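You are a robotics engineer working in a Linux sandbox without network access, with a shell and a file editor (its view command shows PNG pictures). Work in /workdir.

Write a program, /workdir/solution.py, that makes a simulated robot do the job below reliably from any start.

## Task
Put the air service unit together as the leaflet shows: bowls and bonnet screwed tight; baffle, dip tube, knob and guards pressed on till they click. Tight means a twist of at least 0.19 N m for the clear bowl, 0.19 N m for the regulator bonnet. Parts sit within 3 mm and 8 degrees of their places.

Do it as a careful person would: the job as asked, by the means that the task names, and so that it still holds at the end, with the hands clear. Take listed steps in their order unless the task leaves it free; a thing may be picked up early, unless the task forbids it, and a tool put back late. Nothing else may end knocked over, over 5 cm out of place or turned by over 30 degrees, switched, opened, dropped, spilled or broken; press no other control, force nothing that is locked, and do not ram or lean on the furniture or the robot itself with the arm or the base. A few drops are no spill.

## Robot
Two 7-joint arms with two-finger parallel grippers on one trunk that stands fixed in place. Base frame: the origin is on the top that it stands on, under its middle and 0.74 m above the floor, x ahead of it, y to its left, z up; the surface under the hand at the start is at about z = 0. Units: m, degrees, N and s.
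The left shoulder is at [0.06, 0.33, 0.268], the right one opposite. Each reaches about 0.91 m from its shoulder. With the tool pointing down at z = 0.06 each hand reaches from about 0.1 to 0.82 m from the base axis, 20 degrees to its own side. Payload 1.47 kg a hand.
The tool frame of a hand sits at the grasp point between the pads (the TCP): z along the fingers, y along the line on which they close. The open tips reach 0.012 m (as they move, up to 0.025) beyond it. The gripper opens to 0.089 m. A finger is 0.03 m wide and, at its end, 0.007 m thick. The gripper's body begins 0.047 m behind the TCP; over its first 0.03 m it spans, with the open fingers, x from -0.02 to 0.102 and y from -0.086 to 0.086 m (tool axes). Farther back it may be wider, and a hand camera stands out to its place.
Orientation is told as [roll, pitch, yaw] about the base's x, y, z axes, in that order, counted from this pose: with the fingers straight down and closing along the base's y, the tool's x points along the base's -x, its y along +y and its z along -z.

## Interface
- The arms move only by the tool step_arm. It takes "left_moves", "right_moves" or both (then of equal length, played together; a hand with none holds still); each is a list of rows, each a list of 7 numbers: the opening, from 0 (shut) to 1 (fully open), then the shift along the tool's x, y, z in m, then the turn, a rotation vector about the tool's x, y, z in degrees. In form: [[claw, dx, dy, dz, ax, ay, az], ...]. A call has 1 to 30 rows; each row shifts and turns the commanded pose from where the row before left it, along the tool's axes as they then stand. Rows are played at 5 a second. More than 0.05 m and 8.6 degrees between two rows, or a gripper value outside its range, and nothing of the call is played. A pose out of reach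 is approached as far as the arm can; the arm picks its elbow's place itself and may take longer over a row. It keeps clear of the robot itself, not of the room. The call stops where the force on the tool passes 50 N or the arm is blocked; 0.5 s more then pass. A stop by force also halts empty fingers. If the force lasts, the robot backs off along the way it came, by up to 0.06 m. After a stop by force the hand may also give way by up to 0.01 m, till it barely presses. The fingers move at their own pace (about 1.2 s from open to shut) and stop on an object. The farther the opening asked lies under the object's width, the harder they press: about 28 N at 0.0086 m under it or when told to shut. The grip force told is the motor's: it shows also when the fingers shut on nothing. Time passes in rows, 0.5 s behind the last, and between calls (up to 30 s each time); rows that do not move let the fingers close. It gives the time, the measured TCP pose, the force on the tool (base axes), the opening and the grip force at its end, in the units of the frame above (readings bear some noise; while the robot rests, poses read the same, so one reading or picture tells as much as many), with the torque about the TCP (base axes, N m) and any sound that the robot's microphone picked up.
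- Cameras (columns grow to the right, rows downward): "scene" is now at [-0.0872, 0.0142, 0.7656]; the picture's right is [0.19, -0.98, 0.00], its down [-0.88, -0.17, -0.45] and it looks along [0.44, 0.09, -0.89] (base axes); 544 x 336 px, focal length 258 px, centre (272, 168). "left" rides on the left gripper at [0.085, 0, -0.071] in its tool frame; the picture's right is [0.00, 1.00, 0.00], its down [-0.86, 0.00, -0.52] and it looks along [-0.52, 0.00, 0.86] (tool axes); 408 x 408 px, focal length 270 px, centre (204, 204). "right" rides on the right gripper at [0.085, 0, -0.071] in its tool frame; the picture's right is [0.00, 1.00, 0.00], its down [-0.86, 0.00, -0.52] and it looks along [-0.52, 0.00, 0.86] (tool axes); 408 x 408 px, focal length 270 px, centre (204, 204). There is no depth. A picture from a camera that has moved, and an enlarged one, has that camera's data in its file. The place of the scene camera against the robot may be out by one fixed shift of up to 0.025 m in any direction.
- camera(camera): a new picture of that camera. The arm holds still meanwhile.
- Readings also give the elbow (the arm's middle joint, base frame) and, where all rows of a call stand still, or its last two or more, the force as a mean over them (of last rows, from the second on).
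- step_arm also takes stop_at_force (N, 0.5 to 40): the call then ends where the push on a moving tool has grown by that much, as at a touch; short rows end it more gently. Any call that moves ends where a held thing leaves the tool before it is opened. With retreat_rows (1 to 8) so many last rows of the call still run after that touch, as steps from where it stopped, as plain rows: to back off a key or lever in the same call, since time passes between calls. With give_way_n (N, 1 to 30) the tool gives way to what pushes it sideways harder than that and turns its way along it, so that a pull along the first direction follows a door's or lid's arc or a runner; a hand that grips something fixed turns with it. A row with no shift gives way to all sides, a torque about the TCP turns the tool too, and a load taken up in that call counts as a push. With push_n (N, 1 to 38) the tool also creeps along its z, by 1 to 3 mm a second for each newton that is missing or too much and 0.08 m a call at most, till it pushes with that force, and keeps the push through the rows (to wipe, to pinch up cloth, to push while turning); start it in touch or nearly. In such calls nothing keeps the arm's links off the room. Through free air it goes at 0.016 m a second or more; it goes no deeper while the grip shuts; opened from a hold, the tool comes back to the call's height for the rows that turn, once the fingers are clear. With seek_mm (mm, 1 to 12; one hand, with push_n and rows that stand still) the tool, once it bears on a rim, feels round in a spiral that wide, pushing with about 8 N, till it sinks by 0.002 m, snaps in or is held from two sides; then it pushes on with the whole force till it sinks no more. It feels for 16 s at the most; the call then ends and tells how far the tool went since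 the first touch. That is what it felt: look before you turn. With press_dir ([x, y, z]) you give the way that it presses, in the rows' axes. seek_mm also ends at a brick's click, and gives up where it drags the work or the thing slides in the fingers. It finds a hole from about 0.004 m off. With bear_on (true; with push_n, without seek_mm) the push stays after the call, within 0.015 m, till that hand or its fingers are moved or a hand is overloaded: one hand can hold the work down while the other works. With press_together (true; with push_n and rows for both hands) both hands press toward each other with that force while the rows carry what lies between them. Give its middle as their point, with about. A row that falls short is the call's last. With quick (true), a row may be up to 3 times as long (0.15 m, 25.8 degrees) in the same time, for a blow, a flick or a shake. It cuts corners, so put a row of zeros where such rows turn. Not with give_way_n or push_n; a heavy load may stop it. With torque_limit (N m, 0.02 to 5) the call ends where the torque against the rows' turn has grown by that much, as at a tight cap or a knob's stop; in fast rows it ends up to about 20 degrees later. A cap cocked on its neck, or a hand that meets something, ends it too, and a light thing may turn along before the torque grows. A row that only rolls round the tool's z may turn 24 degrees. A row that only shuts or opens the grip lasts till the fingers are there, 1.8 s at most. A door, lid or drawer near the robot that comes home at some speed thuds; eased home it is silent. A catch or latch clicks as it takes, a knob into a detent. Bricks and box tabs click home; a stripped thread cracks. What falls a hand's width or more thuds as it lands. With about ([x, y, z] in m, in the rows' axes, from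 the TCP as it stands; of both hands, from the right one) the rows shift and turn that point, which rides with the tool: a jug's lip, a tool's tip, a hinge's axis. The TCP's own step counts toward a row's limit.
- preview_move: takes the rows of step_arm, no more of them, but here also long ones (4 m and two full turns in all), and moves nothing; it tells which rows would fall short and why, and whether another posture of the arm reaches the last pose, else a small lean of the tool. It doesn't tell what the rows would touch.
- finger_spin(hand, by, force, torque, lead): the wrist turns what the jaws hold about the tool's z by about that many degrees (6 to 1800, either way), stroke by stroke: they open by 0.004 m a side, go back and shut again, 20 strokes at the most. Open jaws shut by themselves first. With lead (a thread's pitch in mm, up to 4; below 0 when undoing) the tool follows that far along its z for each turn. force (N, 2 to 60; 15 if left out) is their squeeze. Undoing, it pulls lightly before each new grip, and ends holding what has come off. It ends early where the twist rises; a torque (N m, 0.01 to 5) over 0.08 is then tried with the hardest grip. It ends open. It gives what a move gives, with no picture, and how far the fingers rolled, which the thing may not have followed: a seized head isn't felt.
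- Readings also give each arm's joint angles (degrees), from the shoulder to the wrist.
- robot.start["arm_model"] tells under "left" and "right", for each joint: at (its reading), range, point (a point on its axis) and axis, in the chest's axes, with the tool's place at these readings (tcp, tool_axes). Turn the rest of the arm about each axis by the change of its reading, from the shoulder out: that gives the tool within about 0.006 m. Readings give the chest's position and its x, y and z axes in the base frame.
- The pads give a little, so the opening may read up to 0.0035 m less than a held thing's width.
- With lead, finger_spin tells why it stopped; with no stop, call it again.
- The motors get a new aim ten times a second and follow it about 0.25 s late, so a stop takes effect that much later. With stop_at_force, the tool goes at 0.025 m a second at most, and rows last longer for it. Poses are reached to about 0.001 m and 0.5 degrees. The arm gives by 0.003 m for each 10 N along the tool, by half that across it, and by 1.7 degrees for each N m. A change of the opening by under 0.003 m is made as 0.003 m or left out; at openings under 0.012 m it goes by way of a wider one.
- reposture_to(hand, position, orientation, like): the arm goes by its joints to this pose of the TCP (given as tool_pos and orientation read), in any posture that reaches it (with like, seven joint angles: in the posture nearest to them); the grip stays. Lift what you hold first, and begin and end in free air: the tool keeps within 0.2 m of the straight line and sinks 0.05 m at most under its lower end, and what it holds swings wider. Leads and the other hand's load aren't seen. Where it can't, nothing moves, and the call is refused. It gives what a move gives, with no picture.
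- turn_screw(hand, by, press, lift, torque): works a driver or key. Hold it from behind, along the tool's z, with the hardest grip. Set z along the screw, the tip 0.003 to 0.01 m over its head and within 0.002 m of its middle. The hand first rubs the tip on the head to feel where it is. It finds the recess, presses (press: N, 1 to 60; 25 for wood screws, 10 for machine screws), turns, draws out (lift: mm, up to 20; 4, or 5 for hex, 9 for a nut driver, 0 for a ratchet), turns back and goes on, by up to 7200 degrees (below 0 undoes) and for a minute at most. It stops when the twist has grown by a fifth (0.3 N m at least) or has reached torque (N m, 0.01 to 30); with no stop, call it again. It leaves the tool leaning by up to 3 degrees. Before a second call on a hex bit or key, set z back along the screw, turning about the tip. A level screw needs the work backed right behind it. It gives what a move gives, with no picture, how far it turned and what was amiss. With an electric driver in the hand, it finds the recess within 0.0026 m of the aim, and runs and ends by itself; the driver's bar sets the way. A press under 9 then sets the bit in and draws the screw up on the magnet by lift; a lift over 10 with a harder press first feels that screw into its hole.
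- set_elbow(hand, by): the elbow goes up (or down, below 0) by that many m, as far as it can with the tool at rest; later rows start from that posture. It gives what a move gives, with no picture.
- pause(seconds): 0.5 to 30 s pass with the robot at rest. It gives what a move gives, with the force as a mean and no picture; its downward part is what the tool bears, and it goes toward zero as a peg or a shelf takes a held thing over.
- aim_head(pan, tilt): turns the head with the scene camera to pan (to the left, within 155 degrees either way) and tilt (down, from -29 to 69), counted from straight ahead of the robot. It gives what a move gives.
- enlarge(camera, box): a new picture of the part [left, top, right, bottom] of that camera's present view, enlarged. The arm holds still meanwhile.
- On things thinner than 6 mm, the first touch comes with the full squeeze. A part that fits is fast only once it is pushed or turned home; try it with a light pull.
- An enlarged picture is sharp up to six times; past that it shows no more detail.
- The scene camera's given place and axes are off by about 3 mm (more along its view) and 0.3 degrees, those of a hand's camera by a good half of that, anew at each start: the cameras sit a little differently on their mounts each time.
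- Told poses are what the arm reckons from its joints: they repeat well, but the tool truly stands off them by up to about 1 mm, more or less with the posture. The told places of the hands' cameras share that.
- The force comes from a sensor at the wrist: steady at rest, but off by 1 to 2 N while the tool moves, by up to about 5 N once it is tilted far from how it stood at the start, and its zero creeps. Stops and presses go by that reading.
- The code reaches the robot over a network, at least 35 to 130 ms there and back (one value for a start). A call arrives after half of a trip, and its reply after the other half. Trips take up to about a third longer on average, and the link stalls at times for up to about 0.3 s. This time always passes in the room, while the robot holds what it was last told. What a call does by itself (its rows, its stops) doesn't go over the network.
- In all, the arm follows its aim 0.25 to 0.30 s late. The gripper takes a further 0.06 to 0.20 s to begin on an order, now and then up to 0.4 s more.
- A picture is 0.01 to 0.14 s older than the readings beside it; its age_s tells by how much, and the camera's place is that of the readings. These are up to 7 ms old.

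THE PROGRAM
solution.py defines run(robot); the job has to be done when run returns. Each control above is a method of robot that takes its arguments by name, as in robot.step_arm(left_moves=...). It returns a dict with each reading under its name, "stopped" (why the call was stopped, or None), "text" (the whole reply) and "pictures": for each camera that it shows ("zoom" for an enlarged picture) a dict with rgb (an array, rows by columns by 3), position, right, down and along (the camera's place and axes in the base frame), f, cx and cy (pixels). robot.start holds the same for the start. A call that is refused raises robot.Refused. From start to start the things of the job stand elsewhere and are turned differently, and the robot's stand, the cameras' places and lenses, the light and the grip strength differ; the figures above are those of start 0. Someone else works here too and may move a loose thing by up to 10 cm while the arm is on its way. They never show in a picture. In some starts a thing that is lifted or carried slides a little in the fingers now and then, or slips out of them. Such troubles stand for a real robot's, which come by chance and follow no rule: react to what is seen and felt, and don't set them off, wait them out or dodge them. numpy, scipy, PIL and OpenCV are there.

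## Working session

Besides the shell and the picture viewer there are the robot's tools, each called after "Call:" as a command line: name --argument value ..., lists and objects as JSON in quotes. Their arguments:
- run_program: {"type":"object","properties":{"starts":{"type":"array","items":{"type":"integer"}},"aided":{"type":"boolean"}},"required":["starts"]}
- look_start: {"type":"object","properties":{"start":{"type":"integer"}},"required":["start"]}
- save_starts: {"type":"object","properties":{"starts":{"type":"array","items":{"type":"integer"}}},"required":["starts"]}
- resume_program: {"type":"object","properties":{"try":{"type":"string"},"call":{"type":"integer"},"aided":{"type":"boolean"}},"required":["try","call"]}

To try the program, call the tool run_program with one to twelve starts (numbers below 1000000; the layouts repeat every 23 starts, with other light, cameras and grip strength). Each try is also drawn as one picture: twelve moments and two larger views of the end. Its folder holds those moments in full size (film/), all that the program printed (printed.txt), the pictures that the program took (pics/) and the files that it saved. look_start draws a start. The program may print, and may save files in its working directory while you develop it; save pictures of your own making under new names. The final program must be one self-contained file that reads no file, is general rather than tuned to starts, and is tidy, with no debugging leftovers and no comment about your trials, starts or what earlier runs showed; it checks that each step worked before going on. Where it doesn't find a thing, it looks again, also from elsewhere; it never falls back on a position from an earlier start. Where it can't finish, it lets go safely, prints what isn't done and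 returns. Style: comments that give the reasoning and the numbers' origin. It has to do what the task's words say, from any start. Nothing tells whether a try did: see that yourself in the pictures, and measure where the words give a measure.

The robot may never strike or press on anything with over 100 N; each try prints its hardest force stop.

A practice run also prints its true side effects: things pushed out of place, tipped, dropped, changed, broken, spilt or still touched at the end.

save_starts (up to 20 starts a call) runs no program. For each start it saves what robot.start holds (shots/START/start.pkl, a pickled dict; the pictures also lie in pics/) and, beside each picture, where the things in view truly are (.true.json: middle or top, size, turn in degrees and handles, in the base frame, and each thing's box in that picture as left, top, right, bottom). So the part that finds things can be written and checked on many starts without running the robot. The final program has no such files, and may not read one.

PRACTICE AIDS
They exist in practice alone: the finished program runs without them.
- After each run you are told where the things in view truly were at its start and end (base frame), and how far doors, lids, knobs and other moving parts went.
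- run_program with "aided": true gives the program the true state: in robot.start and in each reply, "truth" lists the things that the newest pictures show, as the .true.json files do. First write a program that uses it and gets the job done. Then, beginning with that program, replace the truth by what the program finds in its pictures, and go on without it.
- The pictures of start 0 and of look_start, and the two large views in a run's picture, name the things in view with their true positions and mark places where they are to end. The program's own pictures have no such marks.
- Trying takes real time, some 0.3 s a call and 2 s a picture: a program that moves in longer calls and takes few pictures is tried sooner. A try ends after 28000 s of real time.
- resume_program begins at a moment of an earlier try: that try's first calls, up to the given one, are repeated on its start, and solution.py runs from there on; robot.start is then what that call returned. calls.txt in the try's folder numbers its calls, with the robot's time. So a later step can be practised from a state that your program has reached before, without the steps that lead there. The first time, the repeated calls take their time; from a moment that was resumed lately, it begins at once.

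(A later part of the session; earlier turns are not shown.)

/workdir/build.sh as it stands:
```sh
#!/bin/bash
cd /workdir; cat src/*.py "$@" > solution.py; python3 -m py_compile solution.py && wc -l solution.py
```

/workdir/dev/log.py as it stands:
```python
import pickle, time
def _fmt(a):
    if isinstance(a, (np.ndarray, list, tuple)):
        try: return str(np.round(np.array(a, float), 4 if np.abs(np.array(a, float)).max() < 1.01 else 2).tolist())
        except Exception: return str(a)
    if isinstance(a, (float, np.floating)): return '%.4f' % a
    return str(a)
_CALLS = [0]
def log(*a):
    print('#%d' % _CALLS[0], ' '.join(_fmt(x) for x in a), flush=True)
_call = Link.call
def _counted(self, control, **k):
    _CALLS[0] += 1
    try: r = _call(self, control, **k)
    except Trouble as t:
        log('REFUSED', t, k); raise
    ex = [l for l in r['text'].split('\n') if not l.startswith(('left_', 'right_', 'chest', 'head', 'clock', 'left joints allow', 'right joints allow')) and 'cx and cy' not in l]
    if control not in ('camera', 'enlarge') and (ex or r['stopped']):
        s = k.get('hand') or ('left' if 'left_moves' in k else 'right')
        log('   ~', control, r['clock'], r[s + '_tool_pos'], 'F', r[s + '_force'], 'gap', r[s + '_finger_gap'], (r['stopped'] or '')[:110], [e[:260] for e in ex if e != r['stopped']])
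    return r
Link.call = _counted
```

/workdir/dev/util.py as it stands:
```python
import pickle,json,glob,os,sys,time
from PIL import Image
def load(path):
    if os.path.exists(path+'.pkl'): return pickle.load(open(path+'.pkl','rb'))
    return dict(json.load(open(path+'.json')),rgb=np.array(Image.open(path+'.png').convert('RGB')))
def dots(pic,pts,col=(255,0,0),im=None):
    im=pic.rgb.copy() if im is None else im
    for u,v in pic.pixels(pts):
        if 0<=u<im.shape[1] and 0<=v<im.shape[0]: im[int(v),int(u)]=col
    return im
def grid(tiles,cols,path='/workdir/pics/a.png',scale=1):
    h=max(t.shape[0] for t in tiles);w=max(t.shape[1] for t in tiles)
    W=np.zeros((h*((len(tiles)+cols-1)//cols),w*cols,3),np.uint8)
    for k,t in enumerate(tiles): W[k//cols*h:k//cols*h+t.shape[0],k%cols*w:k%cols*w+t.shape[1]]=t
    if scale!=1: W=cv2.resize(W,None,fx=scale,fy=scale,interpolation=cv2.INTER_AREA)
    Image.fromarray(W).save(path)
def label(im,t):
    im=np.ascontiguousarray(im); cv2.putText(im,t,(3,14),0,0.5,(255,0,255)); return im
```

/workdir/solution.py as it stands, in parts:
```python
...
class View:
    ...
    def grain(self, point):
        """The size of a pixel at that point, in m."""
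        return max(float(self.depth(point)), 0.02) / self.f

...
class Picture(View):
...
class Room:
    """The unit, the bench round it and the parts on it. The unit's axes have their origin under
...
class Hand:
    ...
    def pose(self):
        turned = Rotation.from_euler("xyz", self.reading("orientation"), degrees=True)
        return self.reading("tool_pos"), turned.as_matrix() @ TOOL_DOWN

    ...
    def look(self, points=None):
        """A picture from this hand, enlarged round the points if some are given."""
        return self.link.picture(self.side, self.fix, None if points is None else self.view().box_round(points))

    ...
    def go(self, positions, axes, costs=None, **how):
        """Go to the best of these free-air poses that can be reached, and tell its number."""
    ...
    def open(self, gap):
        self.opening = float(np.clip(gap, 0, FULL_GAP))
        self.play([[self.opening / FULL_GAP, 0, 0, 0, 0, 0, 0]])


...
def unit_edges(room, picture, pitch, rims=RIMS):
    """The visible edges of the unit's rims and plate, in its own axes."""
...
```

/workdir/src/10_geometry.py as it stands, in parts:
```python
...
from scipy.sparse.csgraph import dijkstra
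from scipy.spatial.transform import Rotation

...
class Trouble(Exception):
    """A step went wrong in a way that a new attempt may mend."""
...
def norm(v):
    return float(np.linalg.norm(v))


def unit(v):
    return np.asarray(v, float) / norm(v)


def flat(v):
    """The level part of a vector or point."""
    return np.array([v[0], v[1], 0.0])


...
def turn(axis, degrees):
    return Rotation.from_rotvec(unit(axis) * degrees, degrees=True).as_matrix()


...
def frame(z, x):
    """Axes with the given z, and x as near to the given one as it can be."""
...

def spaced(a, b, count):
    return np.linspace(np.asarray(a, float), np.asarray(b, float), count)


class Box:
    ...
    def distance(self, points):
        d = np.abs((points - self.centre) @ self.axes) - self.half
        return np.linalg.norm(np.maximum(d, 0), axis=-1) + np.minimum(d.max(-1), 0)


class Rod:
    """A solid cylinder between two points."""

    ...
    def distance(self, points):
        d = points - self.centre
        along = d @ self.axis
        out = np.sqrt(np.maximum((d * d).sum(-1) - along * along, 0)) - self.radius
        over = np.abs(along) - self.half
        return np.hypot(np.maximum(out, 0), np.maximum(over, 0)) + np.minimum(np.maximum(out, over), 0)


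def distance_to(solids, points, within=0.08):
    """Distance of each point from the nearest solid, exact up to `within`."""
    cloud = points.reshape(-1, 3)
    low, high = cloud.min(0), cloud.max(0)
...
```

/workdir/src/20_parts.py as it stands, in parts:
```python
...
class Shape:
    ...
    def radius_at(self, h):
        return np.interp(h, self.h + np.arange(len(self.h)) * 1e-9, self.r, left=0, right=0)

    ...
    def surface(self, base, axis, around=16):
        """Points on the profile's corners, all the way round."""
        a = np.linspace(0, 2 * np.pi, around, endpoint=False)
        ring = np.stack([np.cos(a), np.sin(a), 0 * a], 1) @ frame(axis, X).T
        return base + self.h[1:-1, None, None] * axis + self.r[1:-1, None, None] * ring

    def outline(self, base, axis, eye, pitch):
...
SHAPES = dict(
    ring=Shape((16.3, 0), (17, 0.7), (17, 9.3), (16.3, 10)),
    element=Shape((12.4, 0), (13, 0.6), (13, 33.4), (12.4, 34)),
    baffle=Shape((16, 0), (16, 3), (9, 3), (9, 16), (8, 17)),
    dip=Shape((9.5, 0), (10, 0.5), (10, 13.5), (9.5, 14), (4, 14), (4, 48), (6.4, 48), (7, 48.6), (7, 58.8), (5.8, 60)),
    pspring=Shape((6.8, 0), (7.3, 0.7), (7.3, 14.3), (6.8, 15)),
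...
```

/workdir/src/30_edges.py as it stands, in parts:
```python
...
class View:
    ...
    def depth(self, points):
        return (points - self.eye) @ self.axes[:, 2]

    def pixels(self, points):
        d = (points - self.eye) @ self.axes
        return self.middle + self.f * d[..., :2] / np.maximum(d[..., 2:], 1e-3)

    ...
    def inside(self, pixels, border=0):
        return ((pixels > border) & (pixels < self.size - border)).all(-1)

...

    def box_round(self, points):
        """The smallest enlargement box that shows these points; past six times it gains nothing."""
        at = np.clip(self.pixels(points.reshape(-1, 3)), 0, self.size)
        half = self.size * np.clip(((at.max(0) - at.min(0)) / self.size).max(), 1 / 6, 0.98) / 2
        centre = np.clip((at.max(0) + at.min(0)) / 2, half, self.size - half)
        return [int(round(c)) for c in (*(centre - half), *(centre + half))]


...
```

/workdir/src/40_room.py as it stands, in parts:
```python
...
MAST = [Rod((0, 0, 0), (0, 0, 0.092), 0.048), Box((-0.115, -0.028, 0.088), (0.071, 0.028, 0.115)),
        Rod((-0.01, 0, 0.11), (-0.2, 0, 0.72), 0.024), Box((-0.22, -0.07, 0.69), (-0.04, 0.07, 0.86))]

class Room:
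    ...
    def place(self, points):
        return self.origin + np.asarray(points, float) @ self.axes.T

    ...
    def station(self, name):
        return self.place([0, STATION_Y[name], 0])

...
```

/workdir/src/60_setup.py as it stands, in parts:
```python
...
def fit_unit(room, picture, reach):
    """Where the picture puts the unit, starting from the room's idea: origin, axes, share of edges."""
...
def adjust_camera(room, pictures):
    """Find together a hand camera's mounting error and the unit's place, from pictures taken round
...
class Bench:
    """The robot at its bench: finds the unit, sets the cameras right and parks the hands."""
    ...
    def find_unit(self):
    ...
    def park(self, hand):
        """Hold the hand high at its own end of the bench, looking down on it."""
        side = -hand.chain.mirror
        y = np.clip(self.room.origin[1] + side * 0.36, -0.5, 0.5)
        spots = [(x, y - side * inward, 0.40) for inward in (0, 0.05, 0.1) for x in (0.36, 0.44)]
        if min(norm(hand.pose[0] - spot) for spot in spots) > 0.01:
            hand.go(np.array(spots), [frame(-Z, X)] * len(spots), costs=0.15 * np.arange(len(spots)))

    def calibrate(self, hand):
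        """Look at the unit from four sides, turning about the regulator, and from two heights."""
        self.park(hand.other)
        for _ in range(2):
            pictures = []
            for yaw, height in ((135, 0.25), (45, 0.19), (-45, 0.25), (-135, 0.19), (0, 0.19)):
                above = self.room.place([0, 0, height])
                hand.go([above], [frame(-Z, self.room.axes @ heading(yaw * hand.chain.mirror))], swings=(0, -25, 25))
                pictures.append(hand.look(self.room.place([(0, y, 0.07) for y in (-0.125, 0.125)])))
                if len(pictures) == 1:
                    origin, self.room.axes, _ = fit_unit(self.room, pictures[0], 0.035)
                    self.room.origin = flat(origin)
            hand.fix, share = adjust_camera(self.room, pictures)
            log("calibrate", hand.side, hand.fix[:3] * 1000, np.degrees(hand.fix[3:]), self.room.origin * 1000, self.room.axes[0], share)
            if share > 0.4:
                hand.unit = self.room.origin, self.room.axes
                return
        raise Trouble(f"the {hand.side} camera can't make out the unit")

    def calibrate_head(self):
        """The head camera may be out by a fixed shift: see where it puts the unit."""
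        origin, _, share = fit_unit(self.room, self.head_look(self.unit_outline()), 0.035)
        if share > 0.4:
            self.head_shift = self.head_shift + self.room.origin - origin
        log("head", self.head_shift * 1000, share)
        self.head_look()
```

View /workdir/pics/a.png

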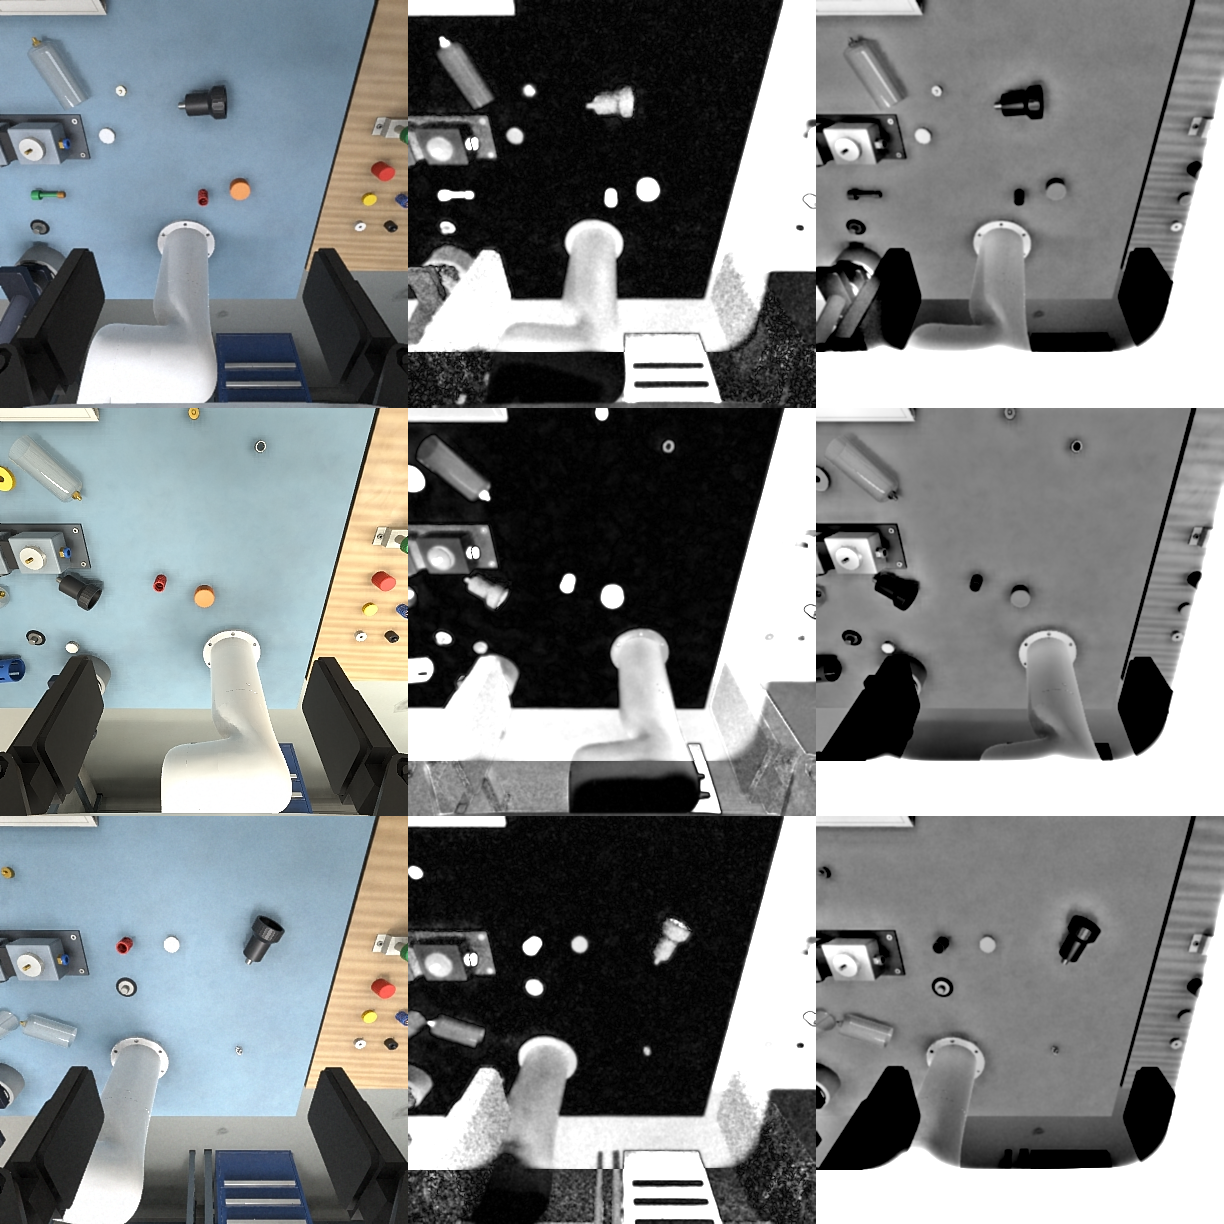

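```bash
cd /workdir && python3 - <<'EOF'
import re
def sub(path, old, new):
    s=open(path).read(); assert s.count(old)==1,(path,old,s.count(old)); open(path,'w').write(s.replace(old,new))
sub('src/10_geometry.py','''        return np.linalg.norm(np.maximum(d, 0), axis=-1) + np.minimum(d.max(-1), 0)
''','''        return np.linalg.norm(np.maximum(d, 0), axis=-1) + np.minimum(d.max(-1), 0)

    def points(self):
        return self.centre + (np.mgrid[-1:1:5j, -1:1:5j, -1:1:5j].reshape(3, -1).T * self.half) @ self.axes.T
''')
sub('src/10_geometry.py','''np.minimum(np.maximum(out, over), 0)
''','''np.minimum(np.maximum(out, over), 0)

    def points(self):
        along = np.linspace(-self.half, self.half, 6)[:, None, None] * self.axis
        return (self.centre + along + self.radius * circle(self.axis, 16)).reshape(-1, 3)
''')
sub('src/10_geometry.py','''def spaced(a, b, count):''','''def circle(axis, count):
    """Unit vectors all round an axis."""
    a = np.linspace(0, 2 * np.pi, count, endpoint=False)
    return np.stack([np.cos(a), np.sin(a), 0 * a], 1) @ frame(axis, X).T


def spaced(a, b, count):''')
sub('src/20_parts.py','''        a = np.linspace(0, 2 * np.pi, around, endpoint=False)
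        ring = np.stack([np.cos(a), np.sin(a), 0 * a], 1) @ frame(axis, X).T
        return base + self.h[1:-1, None, None] * axis + self.r[1:-1, None, None] * ring
''','''        return base + self.h[1:-1, None, None] * axis + self.r[1:-1, None, None] * circle(axis, around)

    def lift(self, axis):
        """How high the foot's middle is when the part rests on the table with this axis."""
        return float((self.r * norm(flat(axis)) - self.h * axis[2]).max())

    def rests(self):
        """The tilts at which it can rest: the sides of its section's hull that have the middle
        of its bulk well over them."""
        levels = np.linspace(0, self.height, 200)
        middle = np.array([0, np.average(levels, weights=self.radius_at(levels) ** 2)])
        section = np.stack([np.concatenate([self.r, -self.r]), np.tile(self.h, 2)], 1)
        hull, tilts = ConvexHull(section), set()
        for (a, b), (across, along, offset) in zip(section[hull.simplices], hull.equations):
            over = np.dot(middle - a, unit(b - a))
            if min(over, norm(b - a) - over) > 0.1 * abs(middle[1] * along + offset):
                tilts.add(round(math.degrees(math.atan2(abs(across), -along))))
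        return sorted(tilts)
''')
sub('src/10_geometry.py','from scipy.spatial.transform','from scipy.spatial import ConvexHull\nfrom scipy.spatial.transform')
sub('src/30_edges.py','''    def box_round(self, points):''','''    def patch(self, clouds):
        """The pixels that the hulls of these clouds of points cover."""
        mask = np.zeros(self.size[::-1], np.uint8)
        for cloud in clouds:
            cloud = cloud[self.depth(cloud) > 0.02]
            if len(cloud):
                corners = np.clip(self.pixels(cloud) - 0.5, -2e4, 2e4) * 8
                cv2.fillConvexPoly(mask, cv2.convexHull(corners.round().astype(np.int32)), 1, shift=3)
        return mask > 0

    def silhouette(self, shape, base, axis):
        rings = shape.surface(base, axis, 20)
        return self.patch(np.concatenate([rings[:-1], rings[1:]], 1))

    def box_round(self, points):''')
sub('src/40_room.py','''Box((-0.22, -0.07, 0.69), (-0.04, 0.07, 0.86))]''','''Box((-0.22, -0.07, 0.69), (-0.04, 0.07, 0.86))]''')
sub('src/60_setup.py',open('src/60_setup.py').read().split('    def calibrate(self, hand):')[1].split('    def calibrate_head')[0],'''
        """Look at the stations from all sides and from two heights. The sides are counted from the
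        arm's bearing, which keeps the last joint off its ends."""
        self.park(hand.other)
        bearing = unit(flat(self.room.origin - hand.chain.points[0]))
        for _ in range(2):
            pictures = []
            for name, yaw, height in (("regulator", 135, 0.25), ("filter", 90, 0.19), ("oiler", 45, 0.19),
                                      ("regulator", -45, 0.25), ("filter", -90, 0.19), ("oiler", -135, 0.19)):
                facings = [frame(-Z, turn(Z, yaw * hand.chain.mirror + off) @ bearing) for off in (0, 25, -25)]
                hand.go([self.room.station(name) + height * Z] * 3, facings, costs=(0, 0.5, 0.5), swings=(0, -25, 25))
                if name == "regulator":
                    pictures.append(hand.look(self.room.place([(0, y, 0.07) for y in (-0.125, 0.125)])))
                    origin, self.room.axes, _ = fit_unit(self.room, pictures[-1], 0.035)
                    self.room.origin = flat(origin)
                pictures.append(hand.look(self.room.station(name) + 0.07 * Z + 0.04 * circle(Z, 8)))
            hand.fix, share = adjust_camera(self.room, pictures)
            log("calibrate", hand.side, hand.fix[:3] * 1000, np.degrees(hand.fix[3:]), self.room.origin * 1000, self.room.axes[0], share)
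            if share > 0.4:
                hand.unit = self.room.origin, self.room.axes
                return
        raise Trouble(f"the {hand.side} camera can't make out the unit")

''')
EOF
cat > dev/e6.py <<'EOF'
def run(robot):
    t=time.time()
    b=Bench(robot); b.find_unit()
    L,R=b.hands
    first,second=(L,R) if b.room.origin[1]>0 else (R,L)
    b.calibrate(first); b.calibrate(second); b.park(second)
    out=[]
    def keep(h,p,tag):
        out.append(dict(side=h.side,tag=tag,told=dict(position=p.eye,right=p.axes[:,0],down=p.axes[:,1],along=p.axes[:,2],f=p.f,cx=p.middle[0],cy=p.middle[1],rgb=p.rgb),
            truth=b.link.reply.get('truth'),postures=[x.posture for x in b.hands],gap=h.gap))
    done=set()
    for h in b.hands:
        for lean in (0,30):
            if lean:
                h.go([h.pose[0]],[turn(Y,-lean)@frame(-Z,X)])
            p=h.look(); keep(h,p,'wide')
            tr=b.link.reply['truth']; tr=tr['things'] if isinstance(tr,dict) else tr
            for th in tr:
                c=np.array(th['centre']); key=(h.side,th['name'],round(c[0],2))
                if th['name']=='leaflet' or key in done or not p.inside(p.pixels(c),20): continue
                done.add(key)
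                keep(h,h.look(c+(0.012+0.7*max(th['size']))*circle(Z,8)),th)
    pickle.dump(dict(start=dict(robot.start,pictures=robot.start['pictures']),origin=b.room.origin,axes=b.room.axes,pics=out),open('survey.pkl','wb'))
    log('time',time.time()-t,b.link.reply['clock'])
EOF
./build.sh dev/log.py dev/e6.py; python3 - <<'EOF'
exec(open('/workdir/solution.py').read())
for k,s in SHAPES.items(): print(k,s.rests())
EOF
```

```text
1050 solution.py
ring [0, 90, 180]
element [0, 90, 180]
baffle [0, 118, 180]
dip [0, 94, 180]
pspring [0, 90, 180]
poppet [0, 90, 180]
diaphragm [0, 131, 180]
mspring [0, 90, 180]
button [0, 90, 180]
bonnet [0, 99]
knob [0, 90, 180]
bowl [0, 90]
guard [0, 90, 180]
```

Call:
run_program --starts '[1,2,3,7,11,16]' --aided true

```text
start 1: the program crashed; ended at 39 s after 30 calls; force stops 0; side effects: none; picture: runs/010_start1/film.png
truly, at the start (base frame, m): swirl ring middle [0.444, 0.126, 0.005], turned 136.0 degrees; filter element middle [0.231, 0.245, 0.017], turned -8.0 degrees; poppet spring middle [0.49, -0.34, 0.008], turned -66.0 degrees; brass poppet middle [0.368, -0.414, 0.009], turned 42.0 degrees; regulator diaphragm middle [0.261, 0.074, 0.01], turned 53.0 degrees; main spring middle [0.11, -0.014, 0.018], turned -66.0 degrees; spring button middle [0.423, -0.122, 0.006], turned -125.0 degrees; filter baffle middle [0.386, 0.337, 0.009], turned 111.0 degrees; clear bowl middle [0.419, 0.024, 0.022], turned 75.0 degrees; bowl guard middle [0.472, 0.22, 0.026], turned -63.0 degrees; clear bowl middle [0.234, -0.068, 0.022], turned -67.0 degrees; bowl guard middle [0.237, 0.17, 0.026], turned -128.0 degrees; regulator knob middle [0.431, -0.25, 0.011], turned -159.0 degrees; dip tube middle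 [0.427, -0.344, 0.009], turned -119.0 degrees; leaflet middle [0.627, -0.06, 0.133], turned -90.0 degrees
truly, at the end (base frame, m): swirl ring middle [0.444, 0.126, 0.005], turned 136.0 degrees; filter element middle [0.231, 0.245, 0.017], turned -8.0 degrees; regulator diaphragm middle [0.261, 0.074, 0.01], turned 53.0 degrees; main spring middle [0.11, -0.014, 0.018], turned -66.0 degrees; spring button middle [0.423, -0.122, 0.006], turned -125.0 degrees; filter baffle middle [0.386, 0.337, 0.009], turned 111.0 degrees; clear bowl middle [0.419, 0.024, 0.022], turned 75.0 degrees; bowl guard middle [0.472, 0.22, 0.026], turned -63.0 degrees; clear bowl middle [0.234, -0.068, 0.022], turned -67.0 degrees; bowl guard middle [0.237, 0.17, 0.026], turned -128.0 degrees; regulator knob middle [0.431, -0.25, 0.011], turned -159.0 degrees; dip tube middle [0.427, -0.344, 0.009], turned -119.0 degrees; leaflet middle [0.627, -0.06, 0.133], turned -90.0 degrees
#1 unit 0.8511 [0.3548, -0.0802, -0.01] [1.0, 0.0006, 0.0] 0.9833
#16 calibrate right [0.71, -0.04, -2.99] [-0.244, -0.1051, 0.1653] [349.12, -61.01, 0.08] [1.0, 0.004, 0.0] 0.2013
#30 calibrate right [-0.55, 1.17, -4.25] [-0.1353, 0.1884, -0.1091] [348.89, -61.54, 1.29] [1.0, -0.0017, 0.0] 0.2899
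Traceback (most recent call last):
  File "solution.py", line 1032, in run
    b.calibrate(first); b.calibrate(second); b.park(second)
    ~~~~~~~~~~~^^^^^^^
  File "solution.py", line 994, in calibrate
    raise Trouble(f"the {hand.side} camera can't make out the unit")
<run_path>.Trouble: the right camera can't make out the unit

start 2: the program crashed; ended at 34 s after 30 calls; force stops 0; side effects: none; picture: runs/010_start2/film.png
truly, at the start (base frame, m): swirl ring middle [0.136, 0.213, 0.005], turned -44.0 degrees; filter element middle [0.282, -0.032, 0.017], turned -115.0 degrees; poppet spring middle [0.344, -0.194, 0.008], turned -20.0 degrees; brass poppet middle [0.435, -0.031, 0.009], turned -40.0 degrees; regulator diaphragm middle [0.109, -0.13, 0.01], turned 117.0 degrees; main spring middle [0.384, -0.326, 0.018], turned -172.0 degrees; spring button middle [0.329, -0.476, 0.006], turned -101.0 degrees; filter baffle middle [0.265, 0.229, 0.009], turned 142.0 degrees; clear bowl middle [0.228, 0.333, 0.022], turned 105.0 degrees; bowl guard middle [0.422, 0.186, 0.026], turned -12.0 degrees; clear bowl middle [0.16, -0.013, 0.022], turned 60.0 degrees; bowl guard middle [0.459, 0.384, 0.026], turned 18.0 degrees; regulator bonnet middle [0.243, -0.322, 0.021], turned 69.0 degrees; regulator knob middle [0.422, -0.183, 0.011], turned -39.0 degrees; dip tube middle [0.456, -0.377, 0.009], turned -113.0 degrees; leaflet middle [0.627, -0.01, 0.133], turned -90.0 degrees
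truly, at the end (base frame, m): swirl ring middle [0.136, 0.213, 0.005], turned -44.0 degrees; filter element middle [0.282, -0.032, 0.017], turned -115.0 degrees; poppet spring middle [0.344, -0.194, 0.008], turned -20.0 degrees; brass poppet middle [0.435, -0.031, 0.009], turned -40.0 degrees; regulator diaphragm middle [0.109, -0.13, 0.01], turned 117.0 degrees; main spring middle [0.384, -0.326, 0.018], turned -172.0 degrees; spring button middle [0.329, -0.476, 0.006], turned -101.0 degrees; filter baffle middle [0.265, 0.229, 0.009], turned 142.0 degrees; clear bowl middle [0.228, 0.333, 0.022], turned 105.0 degrees; bowl guard middle [0.422, 0.186, 0.026], turned -12.0 degrees; clear bowl middle [0.16, -0.013, 0.022], turned 60.0 degrees; bowl guard middle [0.459, 0.384, 0.026], turned 18.0 degrees; regulator bonnet middle [0.243, -0.322, 0.021], turned 69.0 degrees; regulator knob middle [0.422, -0.183, 0.011], turned -39.0 degrees; dip tube middle [0.456, -0.377, 0.009], turned -113.0 degrees; leaflet middle [0.627, -0.01, 0.133], turned -90.0 degrees
#1 unit 0.8162 [0.3447, -0.0183, -0.0061] [1.0, 0.002, 0.0] 0.9500
#16 calibrate right [0.69, 2.22, -0.08] [0.0567, -0.1855, -0.0717] [348.93, -11.35, -0.66] [1.0, 0.0008, 0.0] 0.3426
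#30 calibrate right [-2.98, 4.68, 0.34] [0.7369, 0.6316, -0.0119] [348.46, -11.35, -1.13] [1.0, 0.0031, 0.0] 0.3791
Traceback (most recent call last):
  File "solution.py", line 1032, in run
    b.calibrate(first); b.calibrate(second); b.park(second)
    ~~~~~~~~~~~^^^^^^^
  File "solution.py", line 994, in calibrate
    raise Trouble(f"the {hand.side} camera can't make out the unit")
<run_path>.Trouble: the right camera can't make out the unit

start 3: the program crashed; ended at 32 s after 30 calls; force stops 0; side effects: none; picture: runs/010_start3/film.png
truly, at the start (base frame, m): swirl ring middle [0.447, 0.291, 0.005], turned 28.0 degrees; filter element middle [0.193, 0.195, 0.017], turned -109.0 degrees; poppet spring middle [0.449, 0.023, 0.008], turned 134.0 degrees; brass poppet middle [0.49, -0.069, 0.009], turned 137.0 degrees; regulator diaphragm middle [0.237, -0.004, 0.01], turned -149.0 degrees; main spring middle [0.316, -0.208, 0.018], turned -30.0 degrees; spring button middle [0.274, -0.265, 0.006], turned 27.0 degrees; filter baffle middle [0.173, -0.083, 0.009], turned -95.0 degrees; clear bowl middle [0.13, 0.105, 0.022], turned 131.0 degrees; bowl guard middle [0.269, 0.156, 0.026], turned 161.0 degrees; clear bowl middle [0.513, -0.294, 0.022], turned 119.0 degrees; bowl guard middle [0.353, 0.394, 0.026], turned 162.0 degrees; regulator bonnet middle [0.233, -0.361, 0.021], turned -164.0 degrees; regulator knob middle [0.405, -0.148, 0.011], turned 151.0 degrees; dip tube middle [0.494, -0.208, 0.009], turned -180.0 degrees; leaflet middle [0.617, 0.033, 0.133], turned -89.0 degrees
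truly, at the end (base frame, m): swirl ring middle [0.447, 0.291, 0.005], turned 28.0 degrees; filter element middle [0.193, 0.195, 0.017], turned -109.0 degrees; poppet spring middle [0.449, 0.023, 0.008], turned 134.0 degrees; brass poppet middle [0.49, -0.069, 0.009], turned 137.0 degrees; regulator diaphragm middle [0.237, -0.004, 0.01], turned -149.0 degrees; main spring middle [0.316, -0.208, 0.018], turned -30.0 degrees; spring button middle [0.274, -0.265, 0.006], turned 27.0 degrees; filter baffle middle [0.173, -0.083, 0.009], turned -95.0 degrees; clear bowl middle [0.13, 0.105, 0.022], turned 131.0 degrees; bowl guard middle [0.269, 0.156, 0.026], turned 161.0 degrees; clear bowl middle [0.513, -0.294, 0.022], turned 119.0 degrees; bowl guard middle [0.353, 0.394, 0.026], turned 162.0 degrees; regulator bonnet middle [0.233, -0.361, 0.021], turned -164.0 degrees; regulator knob middle [0.405, -0.148, 0.011], turned 151.0 degrees; dip tube middle [0.494, -0.208, 0.009], turned -180.0 degrees; leaflet middle [0.617, 0.033, 0.133], turned -89.0 degrees
#1 unit 0.8503 [0.3726, 0.042, -0.0058] [1.0, 0.0001, 0.0] 0.9801
#16 calibrate left [-0.96, 2.88, -1.09] [0.5664, 0.0956, -0.1868] [348.41, 38.45, -0.05] [1.0, 0.0003, 0.0] 0.2303
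#30 calibrate left [-0.09, 3.68, -6.42] [0.0474, -0.1134, -0.05] [348.3, 38.78, 5.96] [1.0, 0.0011, 0.0] 0.2636
Traceback (most recent call last):
  File "solution.py", line 1032, in run
    b.calibrate(first); b.calibrate(second); b.park(second)
    ~~~~~~~~~~~^^^^^^^
  File "solution.py", line 994, in calibrate
    raise Trouble(f"the {hand.side} camera can't make out the unit")
<run_path>.Trouble: the left camera can't make out the unit

start 7: the program ran to its end; ended at 80 s after 80 calls; force stops 0; side effects: none; picture: runs/010_start7/film.png
truly, at the start (base frame, m): swirl ring middle [0.404, 0.286, 0.005], turned -87.0 degrees; filter element middle [0.328, 0.35, 0.017], turned 159.0 degrees; poppet spring middle [0.486, 0.022, 0.008], turned 173.0 degrees; brass poppet middle [0.265, -0.108, 0.009], turned 124.0 degrees; regulator diaphragm middle [0.18, -0.335, 0.01], turned -176.0 degrees; main spring middle [0.178, -0.182, 0.018], turned 53.0 degrees; spring button middle [0.481, -0.036, 0.006], turned 5.0 degrees; filter baffle middle [0.264, 0.163, 0.009], turned -122.0 degrees; clear bowl middle [0.444, 0.18, 0.022], turned -15.0 degrees; bowl guard middle [0.247, 0.253, 0.026], turned -110.0 degrees; clear bowl middle [0.19, 0.006, 0.022], turned 167.0 degrees; bowl guard middle [0.182, 0.135, 0.026], turned -81.0 degrees; regulator bonnet middle [0.578, -0.3, 0.021], turned 50.0 degrees; regulator knob middle [0.37, -0.171, 0.011], turned 15.0 degrees; dip tube middle [0.401, -0.465, 0.009], turned -82.0 degrees; leaflet middle [0.627, 0.04, 0.133], turned -90.0 degrees
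truly, at the end (base frame, m): swirl ring middle [0.404, 0.286, 0.005], turned -87.0 degrees; filter element middle [0.328, 0.35, 0.017], turned 159.0 degrees; poppet spring middle [0.486, 0.022, 0.008], turned 173.0 degrees; regulator diaphragm middle [0.18, -0.335, 0.01], turned -176.0 degrees; main spring middle [0.178, -0.182, 0.018], turned 53.0 degrees; spring button middle [0.481, -0.036, 0.006], turned 5.0 degrees; filter baffle middle [0.264, 0.163, 0.009], turned -122.0 degrees; clear bowl middle [0.444, 0.18, 0.022], turned -15.0 degrees; bowl guard middle [0.247, 0.253, 0.026], turned -110.0 degrees; clear bowl middle [0.19, 0.006, 0.022], turned 167.0 degrees; bowl guard middle [0.182, 0.135, 0.026], turned -81.0 degrees; regulator bonnet middle [0.578, -0.3, 0.021], turned 50.0 degrees; regulator knob middle [0.37, -0.171, 0.011], turned 15.0 degrees; dip tube middle [0.401, -0.465, 0.009], turned -82.0 degrees
#1 unit 0.8294 [0.3316, 0.0557, -0.0032] [1.0, -0.0038, 0.0] 0.9933
#16 calibrate left [1.02, -0.04, 2.2] [0.233, -0.1747, 0.0385] [348.29, 41.07, -0.26] [1.0, 0.0004, 0.0] 0.3377
#30 calibrate left [1.52, -0.2, 1.9] [0.2269, -0.2156, -0.1954] [348.33, 41.26, 0.14] [1.0, -0.0035, 0.0] 0.4641
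#45 calibrate right [0.83, -0.48, -3.1] [0.1211, 0.4082, -0.0786] [346.69, 40.36, -0.03] [1.0, -0.0017, 0.0] 0.2941
#59 calibrate right [0.23, 1.8, -3.84] [0.5457, 0.4991, 0.0777] [346.53, 40.9, 1.17] [1.0, -0.0001, 0.0] 0.4819
#80 time 79.9161 79.4000

start 11: the program crashed; ended at 35 s after 30 calls; force stops 0; side effects: none; picture: runs/010_start11/film.png
truly, at the start (base frame, m): filter element middle [0.154, 0.182, 0.017], turned -5.0 degrees; regulator diaphragm middle [0.046, -0.143, 0.01], turned 73.0 degrees; main spring middle [0.289, -0.183, 0.018], turned -44.0 degrees; spring button middle [0.312, -0.37, 0.006], turned 94.0 degrees; clear bowl middle [0.376, 0.316, 0.022], turned -11.0 degrees; bowl guard middle [0.304, 0.474, 0.026], turned -165.0 degrees; clear bowl middle [0.39, 0.066, 0.022], turned -46.0 degrees; bowl guard middle [0.22, 0.35, 0.026], turned -168.0 degrees; regulator bonnet middle [0.474, -0.252, 0.021], turned 26.0 degrees; regulator knob middle [0.408, -0.165, 0.011], turned 53.0 degrees; dip tube middle [0.24, 0.062, 0.009], turned 71.0 degrees; leaflet middle [0.577, 0.09, 0.133], turned -90.0 degrees
truly, at the end (base frame, m): filter element middle [0.154, 0.182, 0.017], turned -5.0 degrees; poppet spring middle [0.046, -0.25, 0.008], turned 85.0 degrees; brass poppet middle [0.21, -0.045, 0.009], turned 54.0 degrees; regulator diaphragm middle [0.046, -0.143, 0.01], turned 73.0 degrees; main spring middle [0.289, -0.183, 0.018], turned -44.0 degrees; spring button middle [0.312, -0.37, 0.006], turned 94.0 degrees; clear bowl middle [0.376, 0.316, 0.022], turned -11.0 degrees; bowl guard middle [0.304, 0.474, 0.026], turned -165.0 degrees; clear bowl middle [0.39, 0.066, 0.022], turned -46.0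 degrees; bowl guard middle [0.22, 0.35, 0.026], turned -168.0 degrees; regulator bonnet middle [0.474, -0.252, 0.021], turned 26.0 degrees; regulator knob middle [0.408, -0.165, 0.011], turned 53.0 degrees; dip tube middle [0.24, 0.062, 0.009], turned 71.0 degrees; leaflet middle [0.577, 0.09, 0.133], turned -90.0 degrees
#1 unit 0.8546 [0.3116, 0.0969, -0.0082] [1.0, -0.0039, 0.0] 0.9898
#16 calibrate left [0.51, 1.27, -5.03] [-0.2438, 0.0761, 0.2811] [298.64, 91.12, 1.11] [1.0, 0.0022, 0.0] 0.2047
#30 calibrate left [-0.51, -2.37, -3.4] [-0.7127, 0.3113, 0.053] [298.65, 90.32, -1.23] [1.0, -0.0008, 0.0] 0.1883
Traceback (most recent call last):
  File "solution.py", line 1032, in run
    b.calibrate(first); b.calibrate(second); b.park(second)
    ~~~~~~~~~~~^^^^^^^
  File "solution.py", line 994, in calibrate
    raise Trouble(f"the {hand.side} camera can't make out the unit")
<run_path>.Trouble: the left camera can't make out the unit

start 16: the program ran to its end; ended at 60 s after 68 calls; force stops 0; side effects: none; picture: runs/010_start16/film.png
truly, at the start (base frame, m): swirl ring middle [0.407, 0.045, 0.005], turned 98.0 degrees; filter element middle [0.351, 0.469, 0.017], turned 67.0 degrees; poppet spring middle [0.45, -0.351, 0.008], turned -35.0 degrees; brass poppet middle [0.49, -0.255, 0.009], turned 25.0 degrees; regulator diaphragm middle [0.097, 0.095, 0.01], turned -86.0 degrees; main spring middle [0.235, -0.188, 0.018], turned -81.0 degrees; filter baffle middle [0.369, 0.207, 0.009], turned -10.0 degrees; clear bowl middle [0.194, 0.149, 0.022], turned -62.0 degrees; bowl guard middle [0.023, 0.178, 0.026], turned -124.0 degrees; clear bowl middle [0.414, -0.042, 0.022], turned -134.0 degrees; bowl guard middle [0.239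, 0.265, 0.026], turned -73.0 degrees; regulator bonnet middle [0.224, -0.032, 0.021], turned 61.0 degrees; regulator knob middle [0.204, -0.27, 0.011], turned -36.0 degrees; dip tube middle [0.426, 0.152, 0.009], turned 176.0 degrees; leaflet middle [0.577, 0.09, 0.133], turned -90.0 degrees
truly, at the end (base frame, m): swirl ring middle [0.407, 0.045, 0.005], turned 98.0 degrees; filter element middle [0.351, 0.469, 0.017], turned 67.0 degrees; poppet spring middle [0.45, -0.351, 0.008], turned -35.0 degrees; brass poppet middle [0.49, -0.255, 0.009], turned 25.0 degrees; regulator diaphragm middle [0.097, 0.095, 0.01], turned -86.0 degrees; main spring middle [0.235, -0.188, 0.018], turned -81.0 degrees; filter baffle middle [0.369, 0.207, 0.009], turned -10.0 degrees; clear bowl middle [0.194, 0.149, 0.022], turned -62.0 degrees; bowl guard middle [0.023, 0.178, 0.026], turned -124.0 degrees; clear bowl middle [0.414, -0.042, 0.022], turned -134.0 degrees; bowl guard middle [0.239, 0.265, 0.026], turned -73.0 degrees; regulator bonnet middle [0.224, -0.032, 0.021], turned 61.0 degrees; regulator knob middle [0.204, -0.27, 0.011], turned -36.0 degrees; dip tube middle [0.426, 0.152, 0.009], turned 176.0 degrees
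#1 unit 0.8395 [0.2866, 0.0972, -0.012] [1.0, -0.0048, 0.0] 0.9966
#16 calibrate left [-0.45, -1.44, -0.78] [-0.8709, 0.0415, 0.2487] [298.67, 90.75, 0.55] [1.0, 0.0005, 0.0] 0.2409
#30 calibrate left [-0.71, -1.44, 0.01] [-0.7902, 0.1252, 0.0808] [298.49, 90.81, -0.04] [1.0, 0.0008, 0.0] 0.4525
#45 calibrate right [-0.7, 1.19, -0.6] [0.5193, 0.1089, 0.1727] [296.63, 90.37, -1.47] [1.0, 0.0021, 0.0] 0.4938
#68 time 66.2749 59.5000
```

```bash
cd /workdir && ls runs/010_start3/pics | grep png | tr '\n' ' '; cat > /tmp/t.py <<'EOF'
exec(open('/workdir/solution.py').read()); exec(open('/workdir/dev/util.py').read())
room=Room(np.array([0.3484,0.0387,0]),np.eye(3))
tiles=[]
for f in sorted(glob.glob('runs/010_start3/pics/*zoom.json'))[1:9]:
    p=Picture(load(f[:-5]))
    o,a,share=fit_unit(room,p,0.012)
    (pts,t),_=unit_edges(room,p,3*p.grain(room.place([0,0,0.066])))
    tiles.append(label(dots(p,o+pts@a.T),'%.2f %s'%(share,np.round(o*1000,1))))
grid(tiles,4,scale=0.9)
EOF
python3 /tmp/t.py
```

```text
000_left.png 000_right.png 000_scene.png 001_zoom.png 005_zoom.png 006_zoom.png 008_zoom.png 010_zoom.png 013_zoom.png 014_zoom.png 016_zoom.png 018_zoom.png 021_zoom.png 022_zoom.png 024_zoom.png 026_zoom.png 029_zoom.png 030_zoom.png 032_zoom.png 034_zoom.png 
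```

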